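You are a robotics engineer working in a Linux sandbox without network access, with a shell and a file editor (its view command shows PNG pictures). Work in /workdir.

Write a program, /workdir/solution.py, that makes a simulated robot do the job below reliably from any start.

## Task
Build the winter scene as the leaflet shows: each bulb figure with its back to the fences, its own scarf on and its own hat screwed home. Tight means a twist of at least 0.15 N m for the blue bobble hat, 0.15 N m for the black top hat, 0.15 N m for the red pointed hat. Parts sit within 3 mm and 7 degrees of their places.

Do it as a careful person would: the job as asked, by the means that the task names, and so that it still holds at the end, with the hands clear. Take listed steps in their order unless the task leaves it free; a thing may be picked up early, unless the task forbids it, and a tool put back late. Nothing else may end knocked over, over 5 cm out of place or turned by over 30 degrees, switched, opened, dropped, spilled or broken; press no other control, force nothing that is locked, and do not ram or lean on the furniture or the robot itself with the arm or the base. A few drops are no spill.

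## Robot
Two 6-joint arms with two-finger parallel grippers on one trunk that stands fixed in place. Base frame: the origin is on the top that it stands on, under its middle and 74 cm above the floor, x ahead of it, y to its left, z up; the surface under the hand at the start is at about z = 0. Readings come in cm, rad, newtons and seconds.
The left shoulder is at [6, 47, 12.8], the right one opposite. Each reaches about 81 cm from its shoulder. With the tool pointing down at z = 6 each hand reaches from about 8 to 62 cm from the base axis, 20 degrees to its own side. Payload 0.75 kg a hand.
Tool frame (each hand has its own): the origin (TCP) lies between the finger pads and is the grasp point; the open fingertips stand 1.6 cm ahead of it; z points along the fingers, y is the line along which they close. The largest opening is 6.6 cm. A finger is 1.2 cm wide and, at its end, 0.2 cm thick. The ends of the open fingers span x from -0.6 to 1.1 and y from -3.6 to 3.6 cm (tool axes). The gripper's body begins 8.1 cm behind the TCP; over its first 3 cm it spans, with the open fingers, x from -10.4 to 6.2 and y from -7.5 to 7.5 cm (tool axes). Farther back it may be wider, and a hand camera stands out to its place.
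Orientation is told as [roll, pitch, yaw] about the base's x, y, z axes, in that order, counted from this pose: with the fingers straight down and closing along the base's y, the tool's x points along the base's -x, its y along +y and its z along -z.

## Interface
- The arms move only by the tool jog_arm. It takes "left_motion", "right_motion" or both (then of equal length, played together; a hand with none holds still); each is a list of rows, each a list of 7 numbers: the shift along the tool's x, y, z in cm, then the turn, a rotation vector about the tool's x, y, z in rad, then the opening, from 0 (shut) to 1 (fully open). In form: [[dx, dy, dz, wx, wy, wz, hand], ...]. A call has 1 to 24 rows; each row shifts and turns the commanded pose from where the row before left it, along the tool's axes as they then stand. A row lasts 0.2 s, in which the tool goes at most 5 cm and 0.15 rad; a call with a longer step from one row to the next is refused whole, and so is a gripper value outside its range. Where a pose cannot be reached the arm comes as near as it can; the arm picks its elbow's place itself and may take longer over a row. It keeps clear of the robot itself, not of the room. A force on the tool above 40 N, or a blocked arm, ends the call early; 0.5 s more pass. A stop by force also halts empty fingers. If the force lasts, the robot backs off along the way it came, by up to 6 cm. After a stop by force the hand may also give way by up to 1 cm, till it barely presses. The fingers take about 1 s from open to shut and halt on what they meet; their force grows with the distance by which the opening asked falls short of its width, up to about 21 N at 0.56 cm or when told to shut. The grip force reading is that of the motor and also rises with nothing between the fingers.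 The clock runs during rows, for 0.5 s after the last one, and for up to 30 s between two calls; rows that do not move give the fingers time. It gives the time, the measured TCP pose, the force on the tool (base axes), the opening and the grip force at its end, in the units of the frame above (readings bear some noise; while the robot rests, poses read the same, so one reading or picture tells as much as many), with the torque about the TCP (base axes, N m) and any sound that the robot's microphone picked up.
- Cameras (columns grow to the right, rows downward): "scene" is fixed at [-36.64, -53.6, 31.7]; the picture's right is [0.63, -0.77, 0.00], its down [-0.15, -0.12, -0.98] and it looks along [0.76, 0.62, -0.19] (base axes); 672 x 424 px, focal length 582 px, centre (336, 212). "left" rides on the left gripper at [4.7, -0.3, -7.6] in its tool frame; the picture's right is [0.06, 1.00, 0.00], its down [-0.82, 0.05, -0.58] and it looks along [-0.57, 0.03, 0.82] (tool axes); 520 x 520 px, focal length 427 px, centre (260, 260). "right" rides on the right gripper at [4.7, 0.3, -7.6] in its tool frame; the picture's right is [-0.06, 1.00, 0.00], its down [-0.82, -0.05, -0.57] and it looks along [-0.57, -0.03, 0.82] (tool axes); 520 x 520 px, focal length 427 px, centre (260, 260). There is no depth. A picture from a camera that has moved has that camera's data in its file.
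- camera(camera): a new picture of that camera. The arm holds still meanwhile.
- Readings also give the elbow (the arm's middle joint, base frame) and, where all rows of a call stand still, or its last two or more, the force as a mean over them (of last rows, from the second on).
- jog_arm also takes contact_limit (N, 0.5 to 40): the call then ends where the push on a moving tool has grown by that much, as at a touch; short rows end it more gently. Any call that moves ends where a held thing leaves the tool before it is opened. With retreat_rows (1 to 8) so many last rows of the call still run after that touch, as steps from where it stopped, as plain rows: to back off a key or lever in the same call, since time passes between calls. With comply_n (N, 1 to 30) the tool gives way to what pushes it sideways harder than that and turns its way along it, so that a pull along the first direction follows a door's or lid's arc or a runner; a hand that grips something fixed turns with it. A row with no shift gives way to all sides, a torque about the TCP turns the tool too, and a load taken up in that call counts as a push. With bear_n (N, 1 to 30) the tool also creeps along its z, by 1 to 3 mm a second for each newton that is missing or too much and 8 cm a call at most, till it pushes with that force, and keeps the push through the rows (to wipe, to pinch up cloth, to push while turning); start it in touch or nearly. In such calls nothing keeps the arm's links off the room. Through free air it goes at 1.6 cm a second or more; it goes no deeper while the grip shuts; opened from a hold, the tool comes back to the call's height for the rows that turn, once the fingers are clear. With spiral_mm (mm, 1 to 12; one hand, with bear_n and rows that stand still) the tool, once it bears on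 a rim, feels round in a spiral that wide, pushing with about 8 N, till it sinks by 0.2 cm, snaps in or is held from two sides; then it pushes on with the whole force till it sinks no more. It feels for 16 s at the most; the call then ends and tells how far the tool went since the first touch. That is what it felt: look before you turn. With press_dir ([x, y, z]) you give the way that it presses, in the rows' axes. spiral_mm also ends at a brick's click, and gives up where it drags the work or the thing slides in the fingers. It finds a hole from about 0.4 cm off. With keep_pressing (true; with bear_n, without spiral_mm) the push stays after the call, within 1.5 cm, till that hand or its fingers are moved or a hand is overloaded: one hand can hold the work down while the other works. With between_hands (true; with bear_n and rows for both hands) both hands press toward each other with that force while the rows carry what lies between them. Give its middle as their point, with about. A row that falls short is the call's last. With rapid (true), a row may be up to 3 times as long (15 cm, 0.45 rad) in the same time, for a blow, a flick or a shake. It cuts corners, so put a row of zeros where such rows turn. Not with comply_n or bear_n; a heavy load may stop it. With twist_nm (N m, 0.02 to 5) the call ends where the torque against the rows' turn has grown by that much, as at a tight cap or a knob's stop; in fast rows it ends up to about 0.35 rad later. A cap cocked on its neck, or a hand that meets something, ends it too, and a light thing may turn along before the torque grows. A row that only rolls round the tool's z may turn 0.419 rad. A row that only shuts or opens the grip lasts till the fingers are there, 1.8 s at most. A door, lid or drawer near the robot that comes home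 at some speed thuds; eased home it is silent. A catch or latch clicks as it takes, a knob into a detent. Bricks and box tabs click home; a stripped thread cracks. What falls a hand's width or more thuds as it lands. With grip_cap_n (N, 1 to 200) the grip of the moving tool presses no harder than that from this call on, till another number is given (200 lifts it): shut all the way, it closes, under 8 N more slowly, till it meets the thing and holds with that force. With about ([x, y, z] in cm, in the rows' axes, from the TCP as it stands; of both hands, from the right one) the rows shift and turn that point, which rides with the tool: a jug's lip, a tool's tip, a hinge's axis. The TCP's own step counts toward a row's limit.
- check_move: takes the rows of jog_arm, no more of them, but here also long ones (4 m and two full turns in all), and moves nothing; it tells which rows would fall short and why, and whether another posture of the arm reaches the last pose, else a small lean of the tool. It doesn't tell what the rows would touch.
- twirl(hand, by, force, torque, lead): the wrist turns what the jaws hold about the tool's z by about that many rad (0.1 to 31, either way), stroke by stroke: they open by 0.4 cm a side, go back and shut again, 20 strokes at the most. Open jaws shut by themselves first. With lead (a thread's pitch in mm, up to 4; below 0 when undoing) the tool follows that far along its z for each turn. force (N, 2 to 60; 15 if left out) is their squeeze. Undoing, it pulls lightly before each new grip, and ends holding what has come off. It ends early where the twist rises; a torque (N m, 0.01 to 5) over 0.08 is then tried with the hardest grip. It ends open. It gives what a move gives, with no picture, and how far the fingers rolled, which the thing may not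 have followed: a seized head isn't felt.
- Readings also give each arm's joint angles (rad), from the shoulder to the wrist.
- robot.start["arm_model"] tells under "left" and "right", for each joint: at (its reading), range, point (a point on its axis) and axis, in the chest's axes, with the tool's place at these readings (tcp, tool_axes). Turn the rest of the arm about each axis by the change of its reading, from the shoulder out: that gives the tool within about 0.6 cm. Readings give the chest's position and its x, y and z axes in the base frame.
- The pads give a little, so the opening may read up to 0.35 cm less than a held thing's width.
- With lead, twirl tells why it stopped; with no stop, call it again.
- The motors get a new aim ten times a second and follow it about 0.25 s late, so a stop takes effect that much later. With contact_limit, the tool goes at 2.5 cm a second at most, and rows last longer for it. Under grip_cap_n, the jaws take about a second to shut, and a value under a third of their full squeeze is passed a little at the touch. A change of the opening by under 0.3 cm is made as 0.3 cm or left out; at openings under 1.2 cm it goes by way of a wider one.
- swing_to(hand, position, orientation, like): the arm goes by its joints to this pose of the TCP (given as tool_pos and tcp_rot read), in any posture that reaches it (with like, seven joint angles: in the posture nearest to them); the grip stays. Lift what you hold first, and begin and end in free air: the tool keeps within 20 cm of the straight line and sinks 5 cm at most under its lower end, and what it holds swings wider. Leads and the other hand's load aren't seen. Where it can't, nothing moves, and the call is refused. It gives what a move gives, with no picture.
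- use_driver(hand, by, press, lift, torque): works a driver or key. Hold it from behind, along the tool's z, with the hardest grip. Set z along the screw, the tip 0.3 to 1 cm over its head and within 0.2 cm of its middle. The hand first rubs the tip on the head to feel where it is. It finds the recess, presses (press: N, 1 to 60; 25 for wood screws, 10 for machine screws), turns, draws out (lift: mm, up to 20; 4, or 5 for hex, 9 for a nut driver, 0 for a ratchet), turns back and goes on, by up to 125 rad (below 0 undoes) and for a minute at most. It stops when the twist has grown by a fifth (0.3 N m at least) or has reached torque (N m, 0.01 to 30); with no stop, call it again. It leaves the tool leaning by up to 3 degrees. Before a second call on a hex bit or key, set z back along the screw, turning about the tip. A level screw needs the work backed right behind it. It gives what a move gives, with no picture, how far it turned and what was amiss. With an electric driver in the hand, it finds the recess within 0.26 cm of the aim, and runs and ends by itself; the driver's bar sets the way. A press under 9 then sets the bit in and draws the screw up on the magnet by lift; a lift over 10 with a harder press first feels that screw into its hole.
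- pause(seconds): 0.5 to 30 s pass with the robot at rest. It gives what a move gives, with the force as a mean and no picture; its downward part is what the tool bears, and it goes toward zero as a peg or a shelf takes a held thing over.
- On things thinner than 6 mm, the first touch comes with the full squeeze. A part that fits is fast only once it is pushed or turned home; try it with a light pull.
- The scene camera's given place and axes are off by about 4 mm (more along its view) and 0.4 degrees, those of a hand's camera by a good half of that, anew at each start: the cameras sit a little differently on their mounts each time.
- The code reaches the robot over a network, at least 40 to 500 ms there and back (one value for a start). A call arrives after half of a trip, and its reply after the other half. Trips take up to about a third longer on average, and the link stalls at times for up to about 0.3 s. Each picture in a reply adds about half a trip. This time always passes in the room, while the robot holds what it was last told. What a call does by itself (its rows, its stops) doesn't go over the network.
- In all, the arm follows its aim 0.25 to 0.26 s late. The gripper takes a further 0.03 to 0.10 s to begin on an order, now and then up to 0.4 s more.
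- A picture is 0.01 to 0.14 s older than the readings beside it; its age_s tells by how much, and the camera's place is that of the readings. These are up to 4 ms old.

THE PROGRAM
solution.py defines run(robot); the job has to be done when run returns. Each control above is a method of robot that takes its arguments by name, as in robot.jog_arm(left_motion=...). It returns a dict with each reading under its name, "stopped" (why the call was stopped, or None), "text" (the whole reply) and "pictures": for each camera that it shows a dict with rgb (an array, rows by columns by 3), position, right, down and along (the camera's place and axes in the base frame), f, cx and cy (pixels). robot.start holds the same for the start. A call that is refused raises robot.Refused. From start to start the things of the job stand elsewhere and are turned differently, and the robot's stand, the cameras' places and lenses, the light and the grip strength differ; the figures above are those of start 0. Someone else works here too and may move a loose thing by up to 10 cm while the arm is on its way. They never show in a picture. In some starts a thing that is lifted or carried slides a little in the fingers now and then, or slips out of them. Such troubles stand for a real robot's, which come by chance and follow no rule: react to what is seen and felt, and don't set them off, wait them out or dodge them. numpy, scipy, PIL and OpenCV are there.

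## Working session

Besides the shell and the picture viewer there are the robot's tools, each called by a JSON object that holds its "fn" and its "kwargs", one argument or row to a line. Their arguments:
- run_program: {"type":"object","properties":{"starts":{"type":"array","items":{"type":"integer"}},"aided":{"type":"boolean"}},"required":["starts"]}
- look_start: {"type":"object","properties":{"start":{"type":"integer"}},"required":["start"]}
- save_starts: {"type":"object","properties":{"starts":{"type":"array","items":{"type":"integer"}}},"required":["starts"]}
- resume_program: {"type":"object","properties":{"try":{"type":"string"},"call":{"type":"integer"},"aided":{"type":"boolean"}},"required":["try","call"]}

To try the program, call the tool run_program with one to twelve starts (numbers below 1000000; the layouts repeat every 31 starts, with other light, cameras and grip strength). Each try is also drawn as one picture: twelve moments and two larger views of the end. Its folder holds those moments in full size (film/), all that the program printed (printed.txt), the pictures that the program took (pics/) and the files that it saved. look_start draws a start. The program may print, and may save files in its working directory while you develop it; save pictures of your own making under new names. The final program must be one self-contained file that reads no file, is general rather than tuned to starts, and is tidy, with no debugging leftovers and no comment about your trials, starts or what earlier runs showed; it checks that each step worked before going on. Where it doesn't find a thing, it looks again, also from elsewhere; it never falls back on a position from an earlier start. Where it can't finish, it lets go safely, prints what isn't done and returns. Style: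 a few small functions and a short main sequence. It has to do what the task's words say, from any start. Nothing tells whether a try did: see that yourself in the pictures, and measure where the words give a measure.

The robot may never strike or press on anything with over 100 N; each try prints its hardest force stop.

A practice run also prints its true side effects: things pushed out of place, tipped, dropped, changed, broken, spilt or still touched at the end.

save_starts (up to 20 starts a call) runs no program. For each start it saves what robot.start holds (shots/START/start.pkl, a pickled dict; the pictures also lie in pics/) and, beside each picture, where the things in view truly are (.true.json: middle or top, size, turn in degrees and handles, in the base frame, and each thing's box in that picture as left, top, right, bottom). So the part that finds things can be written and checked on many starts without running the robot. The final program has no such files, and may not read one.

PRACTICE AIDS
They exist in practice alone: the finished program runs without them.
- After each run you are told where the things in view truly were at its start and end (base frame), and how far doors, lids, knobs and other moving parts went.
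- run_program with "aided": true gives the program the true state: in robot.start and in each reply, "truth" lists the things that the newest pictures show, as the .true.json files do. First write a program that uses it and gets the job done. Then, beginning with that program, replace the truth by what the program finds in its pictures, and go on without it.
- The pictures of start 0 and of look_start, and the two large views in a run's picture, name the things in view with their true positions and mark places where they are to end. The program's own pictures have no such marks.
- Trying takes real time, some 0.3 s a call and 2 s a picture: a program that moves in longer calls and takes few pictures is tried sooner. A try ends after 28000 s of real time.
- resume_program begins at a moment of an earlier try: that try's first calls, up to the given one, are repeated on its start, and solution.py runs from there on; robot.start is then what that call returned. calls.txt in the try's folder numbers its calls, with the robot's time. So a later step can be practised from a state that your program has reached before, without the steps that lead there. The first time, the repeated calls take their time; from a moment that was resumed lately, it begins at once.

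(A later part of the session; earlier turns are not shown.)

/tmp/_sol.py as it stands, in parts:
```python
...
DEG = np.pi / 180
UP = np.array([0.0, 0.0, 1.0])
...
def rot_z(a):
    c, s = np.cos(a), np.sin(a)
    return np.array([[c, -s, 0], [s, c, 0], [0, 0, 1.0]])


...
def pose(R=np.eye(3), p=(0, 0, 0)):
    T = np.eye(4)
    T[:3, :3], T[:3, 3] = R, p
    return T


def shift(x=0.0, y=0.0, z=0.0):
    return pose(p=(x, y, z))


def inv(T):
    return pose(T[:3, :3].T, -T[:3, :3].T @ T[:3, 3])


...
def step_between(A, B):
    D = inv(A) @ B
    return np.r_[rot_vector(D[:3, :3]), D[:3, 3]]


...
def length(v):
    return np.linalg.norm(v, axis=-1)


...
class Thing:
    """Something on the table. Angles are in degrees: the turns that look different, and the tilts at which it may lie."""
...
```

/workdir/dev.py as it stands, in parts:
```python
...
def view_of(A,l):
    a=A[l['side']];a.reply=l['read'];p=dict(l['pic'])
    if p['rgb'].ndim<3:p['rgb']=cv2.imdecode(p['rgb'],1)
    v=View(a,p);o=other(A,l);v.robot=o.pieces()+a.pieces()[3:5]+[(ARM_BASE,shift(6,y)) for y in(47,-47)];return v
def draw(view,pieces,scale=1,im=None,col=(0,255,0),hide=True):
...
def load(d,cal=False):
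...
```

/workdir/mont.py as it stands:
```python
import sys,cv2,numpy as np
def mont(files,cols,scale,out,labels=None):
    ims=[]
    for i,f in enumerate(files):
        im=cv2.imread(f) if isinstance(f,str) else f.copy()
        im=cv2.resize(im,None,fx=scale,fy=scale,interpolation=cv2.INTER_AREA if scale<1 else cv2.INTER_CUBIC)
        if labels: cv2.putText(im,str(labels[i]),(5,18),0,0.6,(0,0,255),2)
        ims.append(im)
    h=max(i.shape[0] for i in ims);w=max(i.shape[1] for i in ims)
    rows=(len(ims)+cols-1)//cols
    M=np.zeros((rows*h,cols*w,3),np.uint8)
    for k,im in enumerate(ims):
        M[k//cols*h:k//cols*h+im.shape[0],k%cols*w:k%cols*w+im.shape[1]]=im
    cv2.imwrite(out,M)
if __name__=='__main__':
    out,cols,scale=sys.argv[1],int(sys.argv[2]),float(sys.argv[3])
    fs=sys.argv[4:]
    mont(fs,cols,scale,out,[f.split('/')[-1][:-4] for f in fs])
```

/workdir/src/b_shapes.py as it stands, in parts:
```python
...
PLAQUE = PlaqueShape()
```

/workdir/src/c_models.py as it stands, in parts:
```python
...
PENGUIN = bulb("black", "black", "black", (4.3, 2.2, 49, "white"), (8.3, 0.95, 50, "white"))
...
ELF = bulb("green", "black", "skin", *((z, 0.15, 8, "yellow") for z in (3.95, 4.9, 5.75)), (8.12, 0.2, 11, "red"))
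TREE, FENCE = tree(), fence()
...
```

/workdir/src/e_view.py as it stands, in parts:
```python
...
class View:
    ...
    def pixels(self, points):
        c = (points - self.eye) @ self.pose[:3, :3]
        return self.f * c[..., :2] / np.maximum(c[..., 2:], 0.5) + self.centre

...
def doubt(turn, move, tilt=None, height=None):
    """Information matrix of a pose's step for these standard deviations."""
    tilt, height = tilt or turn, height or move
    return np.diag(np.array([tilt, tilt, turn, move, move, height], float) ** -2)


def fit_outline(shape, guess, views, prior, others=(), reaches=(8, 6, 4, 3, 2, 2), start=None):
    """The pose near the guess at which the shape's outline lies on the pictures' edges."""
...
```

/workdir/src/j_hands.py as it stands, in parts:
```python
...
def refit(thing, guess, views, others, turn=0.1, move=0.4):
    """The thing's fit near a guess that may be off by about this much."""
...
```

```bash
cd /workdir && cat runs/018_start1/out.txt runs/018_start3/out.txt | cut -c1-260
```

```text
G [0.21 0.25] -0.25751234937741185
penguin left 0.03 pitch 0.0 0.0s
 grip 2.44 d[-0.1  -0.04 -0.06] tilt 0.3 yaw 0.3
 views [(16, array([ -3., -19.,  17.])), (17, array([ 17., -15.,  12.]))] fit 219 0.68 d[ 0.05 -0.15 -0.02] tilt 1.5 yaw 4.6 sd [0.19 0.16 0.94 0.19 0.19 0.1 ]
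 plaque 184 1.0 d[-0.01  0.03  0.02] tilt 0.0 yaw -0.0 [([24.3, 2.2, 0.9], 169.0, 0)] [([33.7, 3.1, 9.2], 169.0, 1)]
 settled d[-0.08  0.05  1.83] tilt 0.2 yaw 0.2 [-1.3  3.8  1. ]
 down 1.0999999999999999 d[0.02 0.11 1.36] tilt 0.2 yaw -0.1 [ 4.3 -5.2  8.3] 2.44
 down 0 d[-0.2   0.33  1.32] tilt 1.2 yaw -0.2 [ 1.7 -2.6 14.5] 2.46
 down -0.5 d[-0.4   0.5   1.32] tilt 2.1 yaw -0.7 [ 1.5 -0.6 17.7] 2.47
 truth [([33.7, 3.0, 7.5], 163.0, 1)]
 truth [([33.9, 2.7, 7.6], 163.0, 0)] [([24.3, 2.2, 0.9], 169.0, 0)] goal [33.67  3.2   6.16] 168.98613598463203 2.1s
snowman left 0.21 pitch 0.0 0.2s
 grip 0.0 d[ 0.05 -0.    0.08] tilt 0.5 yaw -0.0
 views [(20, array([ 15., -14.,  17.])), (21, array([ -4., -22.,  12.]))] fit 46 0.14 d[-0.02 -1.38 -0.82] tilt 9.1 yaw -7.5 sd [0.31 0.26 1.7  0.34 0.34 0.23]
 plaque 148 0.99 d[-0.01 -0.02 -0.01] tilt 0.0 yaw -0.0 [([24.3, 2.2, 0.9], 169.0, 0)] [([44.8, 16.4, 2.6], -1.0, 105)]
 settled d[ 0.05 -0.03  1.77] tilt 0.1 yaw -0.0 [ 0.8 -0.8  3.1]
 down 1.0999999999999999 d[ 0.03 -0.01  1.06] tilt 0.2 yaw 0.0 [0.6 0.1 2. ] 0.0
 down 0 d[ 0.08 -0.04 -0.02] tilt 0.2 yaw 0.1 [0.6 0.  2. ] 0.0
 down -0.5 d[ 0.04  0.1  -0.49] tilt 0.1 yaw -0.2 [ 0.5 -0.4  1.5] 0.0
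 truth [([44.8, 16.4, 2.6], -1.0, 105)]
 truth [([44.8, 16.4, 2.6], -1.0, 105)] [([24.3, 2.2, 0.9], 169.0, 0)] goal [24.85  4.94  6.15] 168.98463758249517 1.7s
elf left 0.61 pitch 10.000000000000028 0.6s
 grip 2.47 d[-0.04  0.01  0.18] tilt 0.4 yaw -0.3
 views [(24, array([  4., -22.,  13.])), (25, array([ 17., -15.,  12.]))] fit 240 0.76 d[ 0.15  0.15 -0.1 ] tilt 2.0 yaw 0.7 sd [0.18 0.15 0.67 0.15 0.17 0.1 ]
 plaque 93 1.0 d[ 0.01 -0.05 -0.  ] tilt 0.0 yaw 0.0 [([24.3, 2.2, 0.9], 169.0, 0)] [([16.1, 6.9, 8.8], 168.0, 2)]
 settled d[ 0.01 -0.02  1.7 ] tilt 0.1 yaw -0.1 [ 0.8 -0.1  1.9]
 down 1.0999999999999999 d[ 0.03 -0.03  1.05] tilt 0.3 yaw -0.0 [0.1 0.  2.2] 2.47
 down 0 d[ 0.03 -0.03  0.19] tilt 0.3 yaw 0.1 [ 0.5 -1.1  7.9] 2.47
 down -0.5 d[0.05 0.08 0.18] tilt 0.1 yaw 0.1 [ 1.8 -0.3 14.8] 2.46
 truth [([16.0, 6.6, 6.5], 168.0, 1)]
 truth [([16.0, 6.7, 6.5], 168.0, 0)] [([24.3, 2.2, 0.9], 169.0, 0)] goal [16.01  6.7   6.15] 169.01358133534842 2.9s
first fence no plan
second fence no plan
first tree no plan
second tree left 3.3 pitch 40.0 1.9s
 grip 3.87 d[-0.06 -0.07 -0.07] tilt 0.2 yaw -0.6
 views [(28, array([ 23., -19.,   7.])), (29, array([ 28., -10.,   7.]))] fit 127 0.8 d[-0.11  0.03 -0.07] tilt 6.7 yaw 0.2 sd [ 0.19  0.46 57.    0.5   0.11  0.1 ]
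 plaque 107 0.94 d[-0.02  0.06  0.  ] tilt 0.0 yaw 0.0 [([24.3, 2.2, 0.9], 169.0, 0)] [([38.2, 34.9, 5.7], -143.0, 0), ([11.5, 1.2, 7.7], 148.0, 3)]
 settled d[-0.14 -0.01  1.97] tilt 0.2 yaw 0.1 [ 0.4 -0.6  2.2]
 down 1.0999999999999999 d[-0.15  0.08  1.27] tilt 0.2 yaw 0.2 [ 0.  -1.4  3.7] 3.87
 down 0 d[-0.06  0.1   1.23] tilt 1.0 yaw -0.1 [ 3.7 -8.4 15.2] 3.87
 down -0.5 d[-0.04 -0.03  0.17] tilt 0.7 yaw 0.0 [ 3.2 -7.5 10.6] 3.87
 truth [([38.2, 34.9, 5.7], -143.0, 0), ([11.6, 0.5, 5.6], 149.0, 6)]
JOG left 8 {} from [ 1.28  1.01  0.72  0.45  2.05 -2.39] at [ 1.26  1.12  0.45  0.5   2.2  -2.31] | ["left joints allow a turn about the tool's z of: [0.698, -5.236]", 'chest position: [-0.01, 0.01, 12.81]', 'chest axes: [[1.0, 0.0, 0.0], [0.0, 1.0, 0.0], [0.0
 truth [([38.2, 34.9, 5.7], -143.0, 0), ([11.6, 0.5, 5.6], 149.0, 6)] [([24.3, 2.2, 0.9], 169.0, 0)] goal [11.29  0.62  5.31] 149.04988465747527 6.3s
G [-0.27  0.16] -0.47226899792927995
penguin left 0.6 pitch 10.000000000000028 0.7s
 grip 2.44 d[-0.04  0.04  0.13] tilt 0.1 yaw -0.1
 views [(16, array([21., -8., 12.])), (17, array([  2., -18.,  10.]))] fit 228 0.69 d[-0.21 -0.01 -0.39] tilt 0.4 yaw 0.0 sd [0.11 0.11 0.49 0.1  0.11 0.08]
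 plaque 115 0.94 d[-0.04 -0.17 -0.02] tilt 0.0 yaw -0.3 [([24.1, 12.6, 0.9], -7.0, 0)] [([14.8, 11.1, 8.4], -8.0, 1)]
 settled d[-0.01  0.04  1.75] tilt 0.0 yaw 0.1 [-0.7 -0.6  2.7]
 down 1.0999999999999999 d[0.   0.05 1.14] tilt 0.1 yaw 0.1 [-0.8 -1.1  3.2] 2.44
 down 0 d[-0.06 -0.17  1.04] tilt 0.8 yaw 0.4 [-1.2  2.2 20.2] 2.44
 down -0.5 d[-0.11 -0.06  0.04] tilt 0.4 yaw -0.1 [ 0.3  0.9 13.4] 2.48
 truth [([14.9, 10.9, 6.5], -8.0, 1)]
 truth [([14.8, 11.0, 6.5], -8.0, 0)] [([24.1, 12.6, 0.9], -7.0, 0)] goal [14.76 10.81  6.12] -7.316097731223543 2.6s
snowman left 0.17 pitch 0.0 0.2s
 grip 2.44 d[-0.08  0.07  0.  ] tilt 0.2 yaw -0.2
 views [(20, array([ 10., -19.,  13.])), (21, array([ -5., -22.,  12.]))] fit 273 0.84 d[-0.2   0.19 -0.21] tilt 0.4 yaw -0.1 sd [0.21 0.09 0.56 0.09 0.21 0.09]
 plaque 150 0.99 d[-0.01  0.12  0.01] tilt 0.0 yaw 0.3 [([24.1, 12.6, 0.9], -7.0, 0)] [([23.6, 10.0, 8.6], -8.0, 1)]
 settled d[-0.07  0.02  1.7 ] tilt 0.1 yaw 0.2 [-1.1 -0.2  1.5]
 down 1.0999999999999999 d[-0.    0.01  1.03] tilt 0.2 yaw -0.4 [-0.8 -1.4  3.1] 2.44
 down 0 d[0.02 0.03 0.22] tilt 0.6 yaw -0.2 [ 0.4 -1.1  7.3] 2.44
 down -0.5 d[ 0.12 -0.12  0.17] tilt 0.1 yaw 0.1 [ 0.2 -0.6 15.8] 2.44
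 truth [([23.8, 9.7, 6.4], -7.0, 1)]
 truth [([23.7, 9.8, 6.5], -8.0, 0)] [([24.1, 12.6, 0.9], -7.0, 0)] goal [23.7   9.78  6.13] -6.9868587681509835 1.9s
elf left 0.01 pitch 0.0 0.0s
 grip 2.44 d[ 0.07 -0.1  -0.  ] tilt 0.4 yaw -0.2
 views [(24, array([ 10., -20.,  13.])), (25, array([-15., -13.,  17.]))] fit 245 0.74 d[-0.18  0.03 -0.23] tilt 0.1 yaw -0.0 sd [0.12 0.1  0.69 0.1  0.13 0.08]
 plaque 82 0.91 d[0.   0.15 0.  ] tilt 0.0 yaw -0.3 [([24.1, 12.6, 0.9], -7.0, 0)] [([32.3, 8.7, 8.5], -7.0, 1)]
 settled d[ 0.11 -0.14  1.94] tilt 0.4 yaw 0.0 [-0.2 -1.6  2.8]
 down 1.0999999999999999 d[0.15 0.2  1.23] tilt 0.4 yaw 0.9 [ 2.9 -3.3 10.6] 2.44
 down 0 d[ 0.22 -0.07  1.19] tilt 0.9 yaw 0.5 [ 0.7  0.3 18.8] 2.44
 down -0.5 d[ 0.26 -0.3   1.17] tilt 1.6 yaw 0.1 [-1.1  2.7 21. ] 2.48
 truth [([32.8, 8.6, 7.5], -7.0, 1)]
 truth [([29.4, 9.1, 5.8], -8.0, 42)] [([24.1, 12.6, 0.9], -7.0, 0)] goal [32.64  8.78  6.14] -7.293834943112088 1.9s
first fence no plan
second fence no plan
first tree left 0.68 pitch 19.99999999999997 1.7s
 grip 3.84 d[-0.13 -0.04  0.03] tilt 0.1 yaw 0.0
 views [(28, array([  3., -24.,  21.])), (29, array([  3., -24.,  21.]))] fit 142 0.62 d[0.39 1.12 0.97] tilt 6.3 yaw -0.2 sd [ 0.33  0.22 57.    0.26  0.67  0.73]
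 plaque 79 0.94 d[ 0.04 -0.2  -0.  ] tilt 0.0 yaw 0.4 [([24.1, 12.6, 0.9], -7.0, 0)] [([11.9, 18.6, 7.7], -148.0, 1), ([32.9, 27.2, 5.7], -120.0, 0)]
 settled d[ 0.09 -0.21  1.64] tilt 0.5 yaw -0.2 [-1.9 -0.2  1.2]
 down 1.0999999999999999 d[-0.06 -0.01  1.06] tilt 0.2 yaw -0.0 [ 0.  -1.2  2.5] 3.8
 down 0 d[-0.1   0.27  0.34] tilt 0.5 yaw 0.4 [ 0.8  3.  13.5] 3.6
 down -0.5 d[0.03 0.4  0.31] tilt 1.1 yaw 0.3 [ 0.9  8.3 24.1] 3.6
 truth [([13.4, 20.5, 4.4], -151.0, 61), ([32.9, 27.2, 5.7], -120.0, 0)]
 truth [([14.0, 23.6, 1.8], 120.0, 101), ([32.9, 27.2, 5.7], -120.0, 0)] [([24.1, 12.5, 0.9], -7.0, 0)] goal [12.15 17.97  5.29] -146.87981934966558 4.3s
second tree left 0.17 pitch 0.0 0.6s
 grip 3.84 d[-0.07  0.09  0.04] tilt 0.4 yaw -0.5
 views [(32, array([  3., -22.,  12.])), (33, array([ -4., -19.,  18.]))] fit 179 0.66 d[-0.29  0.08 -0.2 ] tilt 0.7 yaw 0.0 sd [ 0.21  0.14 57.    0.14  0.22  0.12]
 plaque 54 0.67 d[-0.04  0.11  0.  ] tilt 0.0 yaw -0.2 [([24.1, 12.5, 0.9], -7.0, 0)] [([14.0, 23.6, 1.8], 120.0, 101), ([36.5, 14.9, 7.7], -27.0, 0)]
 settled d[-0.03 -0.05  1.54] tilt 0.5 yaw -0.1 [-3.2  1.   0.9]
 down 1.0999999999999999 d[0.06 0.03 1.18] tilt 0.3 yaw 0.1 [ 2.7 -4.6  6.8] 3.84
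 down 0 d[ 0.34 -0.28  1.13] tilt 1.1 yaw 0.0 [-1.2  0.3 14.6] 3.84
 down -0.5 d[ 0.58 -0.48  1.11] tilt 2.2 yaw -0.6 [-2.6 -0.3 17.1] 3.8
 truth [([14.0, 23.6, 1.8], 120.0, 101), ([37.3, 14.2, 6.7], -29.0, 7)]
 truth [([14.0, 23.6, 1.8], 120.0, 101), ([35.7, 8.6, 3.6], -13.0, 101)] [([24.1, 12.5, 0.9], -7.0, 0)] goal [36.95 15.05  5.31] -27.03068099813437 2.6s
```

```bash
cd /workdir && sed -n 1,400p runs/018_start1/calls.txt | sed -n '78,100p' | cut -c1-200; cat > _c.py <<'E'
from dev import *
for d in('runs/018_start1','runs/018_start3'):
    A,log,c=load(d,True)
    for i,l in enumerate(log):
        v=view_of(A,l);f=fit_outline(PLAQUE,c['plaque'],[v],doubt(.02,.5),v.robot[:5],(7,5,3,2,2))
        s=step_between(c['plaque'],f.pose);sd=np.sqrt(np.diag(np.linalg.inv(f.information+doubt(.02,.5))))
        print(i,l['tag'],l['side'],v.q,f.count,round(f.support,2),s[:3]/DEG,s[3:]*10,'sd',sd[:3]/DEG,sd[3:]*10)
E
python3 _c.py | cut -c1-190
```

```text
78 175.9 s jog_arm
79 181.5 s jog_arm
80 183.1 s jog_arm
81 184.0 s jog_arm
82 186.2 s jog_arm
83 186.3 s camera
84 190.7 s jog_arm
85 190.9 s camera
86 193.7 s jog_arm
87 195.8 s jog_arm
88 197.8 s jog_arm
89 199.8 s jog_arm
90 201.9 s jog_arm
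91 203.5 s jog_arm
92 205.6 s jog_arm
93 207.0 s jog_arm
94 207.1 s camera
95 208.7 s jog_arm
96 210.1 s jog_arm
97 211.6 s jog_arm
98 211.7 s camera
99 213.2 s jog_arm
100 218.8 s jog_arm
0 cal left [ 1.11  0.17  1.19 -0.01  1.78  0.41] 139 1.0 [0.18 0.04 0.03] [-0.14  0.06 -0.37] sd [0.24 0.17 0.08] [0.14 0.2  0.47]
1 cal left [ 0.84  0.61  0.81  0.2   1.81 -1.9 ] 169 1.0 [0.14 0.01 0.01] [ 0.01  0.22 -0.06] sd [0.13 0.08 0.06] [0.16 0.16 0.26]
2 cal left [1.13 0.4  1.04 0.16 1.56 2.11] 173 1.0 [-0.33  0.08 -0.01] [-0.21  0.11 -0.09] sd [0.21 0.11 0.04] [0.08 0.06 0.16]
3 cal left [ 0.86 -0.59  2.33  0.27  0.97 -0.74] 152 1.0 [0.   0.   0.03] [ 0.03 -0.2   0.16] sd [0.11 0.09 0.11] [0.1  0.33 0.23]
4 cal left [ 0.47  0.09  1.7   0.5   1.43 -1.8 ] 159 1.0 [-0.02  0.02  0.01] [ 0.28 -0.14  0.05] sd [0.1  0.09 0.11] [0.09 0.3  0.2 ]
5 cal left [0.9  0.6  0.79 0.38 1.7  2.6 ] 168 1.0 [-0.09  0.02 -0.05] [ 0.12  0.02 -0.02] sd [0.21 0.13 0.04] [0.08 0.06 0.19]
6 cal left [ 1.26 -0.09  1.8   0.06  1.11  1.16] 187 1.0 [ 0.   -0.12  0.  ] [ 0.1  -0.06  0.16] sd [0.16 0.09 0.04] [0.14 0.09 0.26]
7 cal left [ 0.86 -0.59  2.33  0.28  0.96 -0.74] 153 1.0 [-0.04  0.    0.01] [-0.1  -0.1   0.01] sd [0.11 0.09 0.1 ] [0.1  0.33 0.23]
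8 cal right [0.73 0.02 1.87 0.9  1.11 1.22] 176 1.0 [-0.01 -0.05 -0.03] [ 0.26  0.2  -0.09] sd [0.12 0.09 0.06] [0.07 0.12 0.17]
9 cal right [1.3  0.06 1.64 0.04 1.14 1.36] 158 1.0 [-0.1   0.03 -0.03] [ 0.03 -0.36 -0.03] sd [0.14 0.1  0.06] [0.12 0.15 0.26]
10 cal right [0.86 0.68 0.73 0.55 1.7  2.36] 187 1.0 [0.06 0.09 0.04] [-0.03  0.13  0.36] sd [0.19 0.08 0.04] [0.12 0.06 0.19]
11 cal right [ 0.72  0.64  0.71  0.36  1.75 -2.19] 169 1.0 [-0.    0.04 -0.  ] [0.06 0.32 0.03] sd [0.15 0.09 0.06] [0.35 0.16 0.37]
12 cal right [ 0.99 -0.45  2.24  0.19  0.89 -0.42] 145 1.0 [ 0.07  0.04 -0.08] [-0.26  0.06 -0.06] sd [0.1  0.1  0.13] [0.1  0.32 0.2 ]
13 cal right [1.18 0.64 0.64 0.13 1.73 2.37] 176 1.0 [0.31 0.   0.05] [-0.15 -0.06 -0.08] sd [0.29 0.1  0.04] [0.07 0.09 0.23]
14 cal right [ 0.58  0.18  1.59  0.46  1.4  -1.5 ] 152 1.0 [-0.01  0.02 -0.07] [-0.08 -0.23 -0.16] sd [0.11 0.09 0.1 ] [0.31 0.41 0.35]
15 cal right [1.3  0.06 1.63 0.03 1.14 1.37] 156 1.0 [-0.09  0.03 -0.  ] [-0.02 -0.17 -0.2 ] sd [0.14 0.1  0.06] [0.12 0.15 0.27]
16 penguin right [ 0.8   0.16  1.7   0.52  0.97 -0.51] 80 0.84 [-0.14  0.01 -0.  ] [-0.16 -0.02  0.12] sd [0.2  0.14 0.14] [0.08 0.26 0.28]
17 penguin right [ 0.59  0.94  0.6   0.77  1.74 -1.86] 108 0.81 [-0.04  0.    0.09] [0.12 0.56 0.25] sd [0.12 0.06 0.07] [0.47 0.2  0.24]
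18 penguin right [ 0.59  0.95  0.59  0.77  1.74 -1.86] 90 0.68 [0.01 0.02 0.09] [-0.26  0.94 -0.17] sd [0.16 0.06 0.07] [0.61 0.21 0.29]
19 penguin right [ 0.59  0.95  0.59  0.77  1.74 -1.86] 88 0.66 [-0.02  0.04  0.07] [-0.24  0.85 -0.06] sd [0.15 0.06 0.08] [0.58 0.2  0.28]
20 snowman right [ 0.82  0.49  1.23  0.55  1.36 -1.9 ] 91 0.93 [ 0.05  0.02 -0.03] [-0.23  0.06  0.06] sd [0.17 0.11 0.1 ] [0.49 0.19 0.46]
21 snowman right [ 0.99 -0.05  2.21  1.02  0.47 -0.98] 92 0.89 [-0.11  0.04 -0.01] [-0.2  -0.61 -0.37] sd [0.12 0.07 0.13] [0.11 0.27 0.19]
22 snowman right [ 0.99 -0.05  2.2   1.02  0.47 -0.98] 84 0.84 [-0.06  0.02 -0.03] [ 0.03 -0.46 -0.33] sd [0.13 0.08 0.14] [0.11 0.27 0.2 ]
23 snowman right [ 0.99 -0.05  2.2   1.01  0.46 -0.98] 87 0.87 [-0.1   0.02 -0.01] [-0.14 -0.38 -0.37] sd [0.13 0.08 0.14] [0.11 0.28 0.21]
24 elf right [ 1.08 -0.01  2.11  0.84  0.61 -1.23] 75 0.88 [-0.11  0.01 -0.15] [ 0.11 -0.22  0.07] sd [0.14 0.13 0.2 ] [0.13 0.35 0.25]
25 elf right [ 0.85  0.46  1.47  0.82  1.29 -2.  ] 60 0.83 [ 0.01 -0.08  0.05] [-0.5  -0.38  0.04] sd [0.19 0.13 0.24] [0.6  0.38 0.43]
26 elf right [ 0.85  0.46  1.47  0.81  1.29 -2.  ] 51 0.71 [ 0.11 -0.05  0.05] [-0.58 -0.09  0.32] sd [0.22 0.14 0.26] [0.61 0.4  0.44]
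27 elf right [ 0.85  0.46  1.47  0.81  1.29 -2.  ] 51 0.71 [ 0.13 -0.1   0.03] [-0.71  0.05  0.35] sd [0.21 0.16 0.26] [0.59 0.4  0.44]
28 second tree right [ 0.62  0.43  1.79  0.98  1.45 -2.32] 78 0.8 [ 0.   -0.11  0.01] [-0.42  0.03 -0.09] sd [0.09 0.09 0.18] [0.72 0.6  0.31]
29 second tree right [ 0.73  0.81  1.06  0.82  1.85 -1.97] 83 0.81 [-0.02 -0.07  0.  ] [-0.03  0.18 -0.03] sd [0.09 0.08 0.14] [0.49 0.23 0.22]
30 second tree right [ 0.73  0.82  1.06  0.82  1.85 -1.97] 78 0.77 [-0.02 -0.09 -0.05] [-0.1  -0.06  0.11] sd [0.09 0.08 0.16] [0.52 0.25 0.23]
31 second tree right [ 0.73  0.82  1.06  0.82  1.85 -1.98] 78 0.78 [-0.   -0.12 -0.04] [-0.08 -0.06  0.09] sd [0.09 0.08 0.15] [0.52 0.23 0.22]
0 cal left [ 1.02  0.14  1.24 -0.01  1.77 -0.02] 119 1.0 [-0.27  0.06 -0.01] [-0.   -0.01  0.41] sd [0.36 0.28 0.1 ] [0.15 0.18 0.59]
1 cal left [ 0.75  0.51  0.99  0.17  1.84 -2.36] 189 1.0 [-0.06 -0.01  0.  ] [0.12 0.06 0.11] sd [0.16 0.08 0.05] [0.18 0.07 0.2 ]
2 cal left [ 1.28  0.21  1.35 -0.03  1.6   2.01] 153 1.0 [ 0.48  0.03 -0.01] [-0.07  0.08 -0.08] sd [0.18 0.09 0.05] [0.07 0.11 0.21]
3 cal left [ 0.23 -0.85  2.45  0.47  1.33 -1.23] 155 1.0 [-0.05  0.03 -0.03] [ 0.01 -0.01 -0.1 ] sd [0.11 0.1  0.12] [0.1  0.34 0.24]
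4 cal left [ 0.17 -0.04  1.85  0.47  1.54 -1.98] 155 1.0 [-0.08  0.03  0.02] [ 0.02 -0.15 -0.25] sd [0.12 0.09 0.12] [0.1  0.34 0.23]
5 cal left [ 1.29  0.69  0.65 -0.36  2.   -2.65] 170 1.0 [0.35 0.07 0.03] [-0.22  0.35 -0.6 ] sd [0.13 0.1  0.07] [0.08 0.16 0.23]
6 cal left [ 1.14 -0.42  2.09  0.12  1.16  1.1 ] 149 1.0 [-0.12 -0.01 -0.05] [ 0.09 -0.2  -0.09] sd [0.18 0.12 0.06] [0.21 0.15 0.37]
7 cal left [ 0.75  0.52  0.98  0.16  1.84 -2.36] 191 1.0 [-0.02 -0.07  0.02] [ 0.12 -0.02  0.11] sd [0.16 0.07 0.04] [0.17 0.07 0.2 ]
8 cal right [0.92 0.27 1.53 0.86 1.03 1.42] 123 1.0 [-0.03  0.05  0.04] [ 0.02 -0.05 -0.01] sd [0.12 0.13 0.08] [0.08 0.12 0.17]
9 cal right [ 0.74  0.36  1.3   0.55  1.37 -1.39] 160 1.0 [ 0.02  0.03 -0.02] [-0.21  0.29 -0.05] sd [0.11 0.09 0.1 ] [0.26 0.42 0.34]
10 cal right [1.23 0.45 1.02 0.27 1.3  1.64] 154 1.0 [ 0.07 -0.03  0.01] [ 0.16  0.11 -0.06] sd [0.18 0.13 0.06] [0.09 0.12 0.3 ]
11 cal right [0.95 0.73 0.63 0.56 1.46 2.68] 176 1.0 [ 0.14 -0.04 -0.01] [ 0.05 -0.06  0.06] sd [0.26 0.09 0.04] [0.09 0.08 0.22]
12 cal right [ 1.17 -0.17  1.99  0.16  0.8  -0.26] 133 1.0 [-0.02 -0.01 -0.04] [ 0.09 -0.44  0.19] sd [0.1  0.11 0.16] [0.1  0.35 0.22]
13 cal right [1.23 0.45 1.02 0.27 1.32 1.65] 154 1.0 [ 0.06 -0.01 -0.  ] [-0.15  0.07 -0.09] sd [0.18 0.13 0.06] [0.09 0.13 0.3 ]
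14 cal right [0.96 0.73 0.62 0.56 1.46 2.69] 179 1.0 [ 0.19 -0.06 -0.  ] [-0.03  0.1  -0.2 ] sd [0.26 0.09 0.04] [0.09 0.08 0.22]
15 cal right [ 0.74  0.35  1.33  0.55  1.36 -1.4 ] 152 1.0 [-0.01  0.01 -0.04] [-0.06  0.11 -0.19] sd [0.11 0.1  0.11] [0.34 0.53 0.42]
16 penguin right [ 0.92  0.93  0.62  0.86  1.7  -1.98] 58 0.84 [-0.23 -0.05  0.05] [-0.11 -0.91 -0.1 ] sd [0.16 0.15 0.26] [0.66 0.42 0.51]
17 penguin right [ 1.27  0.15  2.03  1.03  0.28 -1.54] 69 0.67 [-0.05  0.06 -0.  ] [-0.88 -0.9  -0.67] sd [0.13 0.11 0.15] [0.12 0.36 0.24]
18 penguin right [ 1.27  0.16  2.03  1.03  0.28 -1.54] 63 0.59 [-0.07 -0.09 -0.05] [-0.83 -1.4  -0.33] sd [0.13 0.13 0.14] [0.1  0.4  0.24]
19 penguin right [ 1.27  0.16  2.03  1.03  0.28 -1.54] 60 0.57 [-0.05 -0.03  0.01] [-0.85 -1.27 -0.38] sd [0.13 0.13 0.14] [0.1  0.4  0.24]
20 snowman right [ 0.8   0.38  1.55  0.88  1.1  -1.62] 91 0.6 [-0.13 -0.01  0.03] [-0.51 -0.85  0.08] sd [0.1  0.1  0.13] [0.19 0.41 0.24]
21 snowman right [ 1.1   0.    2.15  1.03  0.35 -0.9 ] 80 0.51 [-0.06  0.07  0.17] [-0.46 -0.52  0.15] sd [0.1  0.07 0.13] [0.12 0.31 0.14]
22 snowman right [ 1.1  -0.    2.15  1.03  0.35 -0.9 ] 76 0.49 [-0.04 -0.01  0.02] [-0.78 -0.94  0.02] sd [0.1  0.08 0.14] [0.14 0.31 0.13]
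23 snowman right [ 1.1  -0.    2.15  1.03  0.35 -0.9 ] 76 0.49 [0.   0.09 0.18] [-0.47 -0.7  -0.01] sd [0.1  0.08 0.15] [0.15 0.32 0.14]
24 elf right [ 0.66  0.57  1.23  0.84  1.3  -1.61] 70 0.51 [-0.11  0.05  0.12] [-0.5  -0.22  0.26] sd [0.14 0.1  0.17] [0.41 0.65 0.33]
25 elf right [ 1.28  0.15  1.72 -0.27  0.69  1.04] 42 0.49 [-0.18 -0.09 -0.15] [-0.56  0.05  0.86] sd [0.24 0.22 0.26] [0.51 0.65 0.76]
26 elf right [ 1.28  0.16  1.71 -0.27  0.69  1.05] 42 0.49 [ 0.01  0.03 -0.04] [-0.68 -0.64  0.95] sd [0.24 0.24 0.27] [0.52 0.68 0.81]
27 elf right [ 1.28  0.16  1.71 -0.27  0.69  1.05] 39 0.45 [0.02 0.49 0.03] [-0.37 -0.47  1.9 ] sd [0.23 0.22 0.3 ] [0.39 0.66 0.63]
28 first tree right [1.18 0.07 2.21 2.22 0.64 0.62] 47 0.56 [0.12 0.14 0.1 ] [-0.03 -0.68 -0.47] sd [0.3  0.29 0.18] [0.23 0.69 0.81]
29 first tree right [1.18 0.07 2.21 2.21 0.64 0.63] 49 0.58 [0.42 0.14 0.  ] [-0.24 -1.22 -0.58] sd [0.29 0.28 0.18] [0.21 0.64 0.76]
30 first tree right [1.18 0.07 2.2  2.21 0.64 0.63] 43 0.54 [0.18 0.   0.1 ] [-0.12 -1.32 -0.31] sd [0.29 0.34 0.18] [0.17 0.63 0.76]
31 first tree right [1.18 0.07 2.2  2.21 0.64 0.63] 51 0.6 [0.27 0.01 0.15] [-0.19 -1.3  -0.4 ] sd [0.24 0.28 0.17] [0.18 0.57 0.71]
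32 second tree right [ 0.75  0.52  1.34  0.83  0.94 -1.32] 45 0.49 [ 0.14  0.09 -0.04] [-0.77  0.23  0.02] sd [0.19 0.19 0.22] [0.41 0.88 0.5 ]
33 second tree right [ 0.98  0.46  1.21  0.26  1.   -0.45] 50 0.56 [0.6  0.07 0.24] [-0.22 -0.44 -0.19] sd [0.4  0.26 0.21] [0.12 0.61 0.54]
34 second tree right [ 0.98  0.46  1.2   0.26  1.   -0.45] 40 0.51 [0.28 0.08 0.09] [-0.42 -0.79  0.37] sd [0.7  0.35 0.35] [0.24 0.7  1.04]
35 second tree right [ 0.98  0.46  1.2   0.26  1.   -0.45] 41 0.51 [0.25 0.02 0.07] [-0.51 -0.48  0.57] sd [0.64 0.29 0.28] [0.21 0.74 0.87]
```

```bash
cd /workdir && cat >> dev.py <<'E'
def true_pose(log,i,c,w,sh,TT=None):
    t=[t for t in c['truth'] if 'plaque' in t['name']][0];G=c['plaque']@inv(pose(rot_z(t['yaw']*DEG),[*t['centre'][:2],0]))
    t=min((t for t in log[i]['truth'] if w in t['name']),key=lambda t:length(np.array(t['centre'])-c['plaque'][:3,3]-[0,0,7])+20*(t['tilt']>30))
    return G@pose(rot_z(t['yaw']*DEG),t['centre'])@shift(*-sh.middle)
def crop(v,pieces,p,r=100,z=2,hide=True):
    im=draw(v,pieces,z,hide=hide);u=(v.pixels(np.array(p))+.5)*z
    up=v.pixels(np.array(p)+UP)-v.pixels(np.array(p));M=cv2.getRotationMatrix2D(tuple(map(float,u)),np.arctan2(up[0],-up[1])/DEG,1);M[:,2]+=r*z-u
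    return cv2.warpAffine(im,M,(2*r*z,2*r*z),flags=cv2.INTER_NEAREST)
E
cat > _c.py <<'E'
from dev import *
ims=[]
for d,i,w,sh in(('runs/018_start1',16,'penguin',PENGUIN),('runs/018_start3',24,'elf',ELF),('runs/018_start3',32,'tree',TREE),('runs/018_start1',28,'tree',TREE)):
    A,log,c=load(d,True);V=[view_of(A,l) for l in log[i:i+2]];T=true_pose(log,i,c,w,sh)
    f=refit(Thing('',sh),T,V,V[0].robot[:5]);print(step_between(T,f.pose)*[57,57,57,10,10,10])
    for v in V:ims.append(crop(v,[(sh,f.pose),(PLAQUE,c['plaque'])],f.pose[:3,3]+[0,0,.5],80,3))
mont(ims,4,1,'v/a.png')
E
python3 _c.py | cut -c1-190
```

```text
[-1.8  -0.24  4.63  0.34 -2.45 -0.33]
[ 0.44 -0.52  0.21 -0.02  1.58 -0.38]
[ 0.73  0.29 -0.   -1.4   0.79 -0.15]
[ 3.25  5.93  0.   -3.4   2.01  0.65]
```

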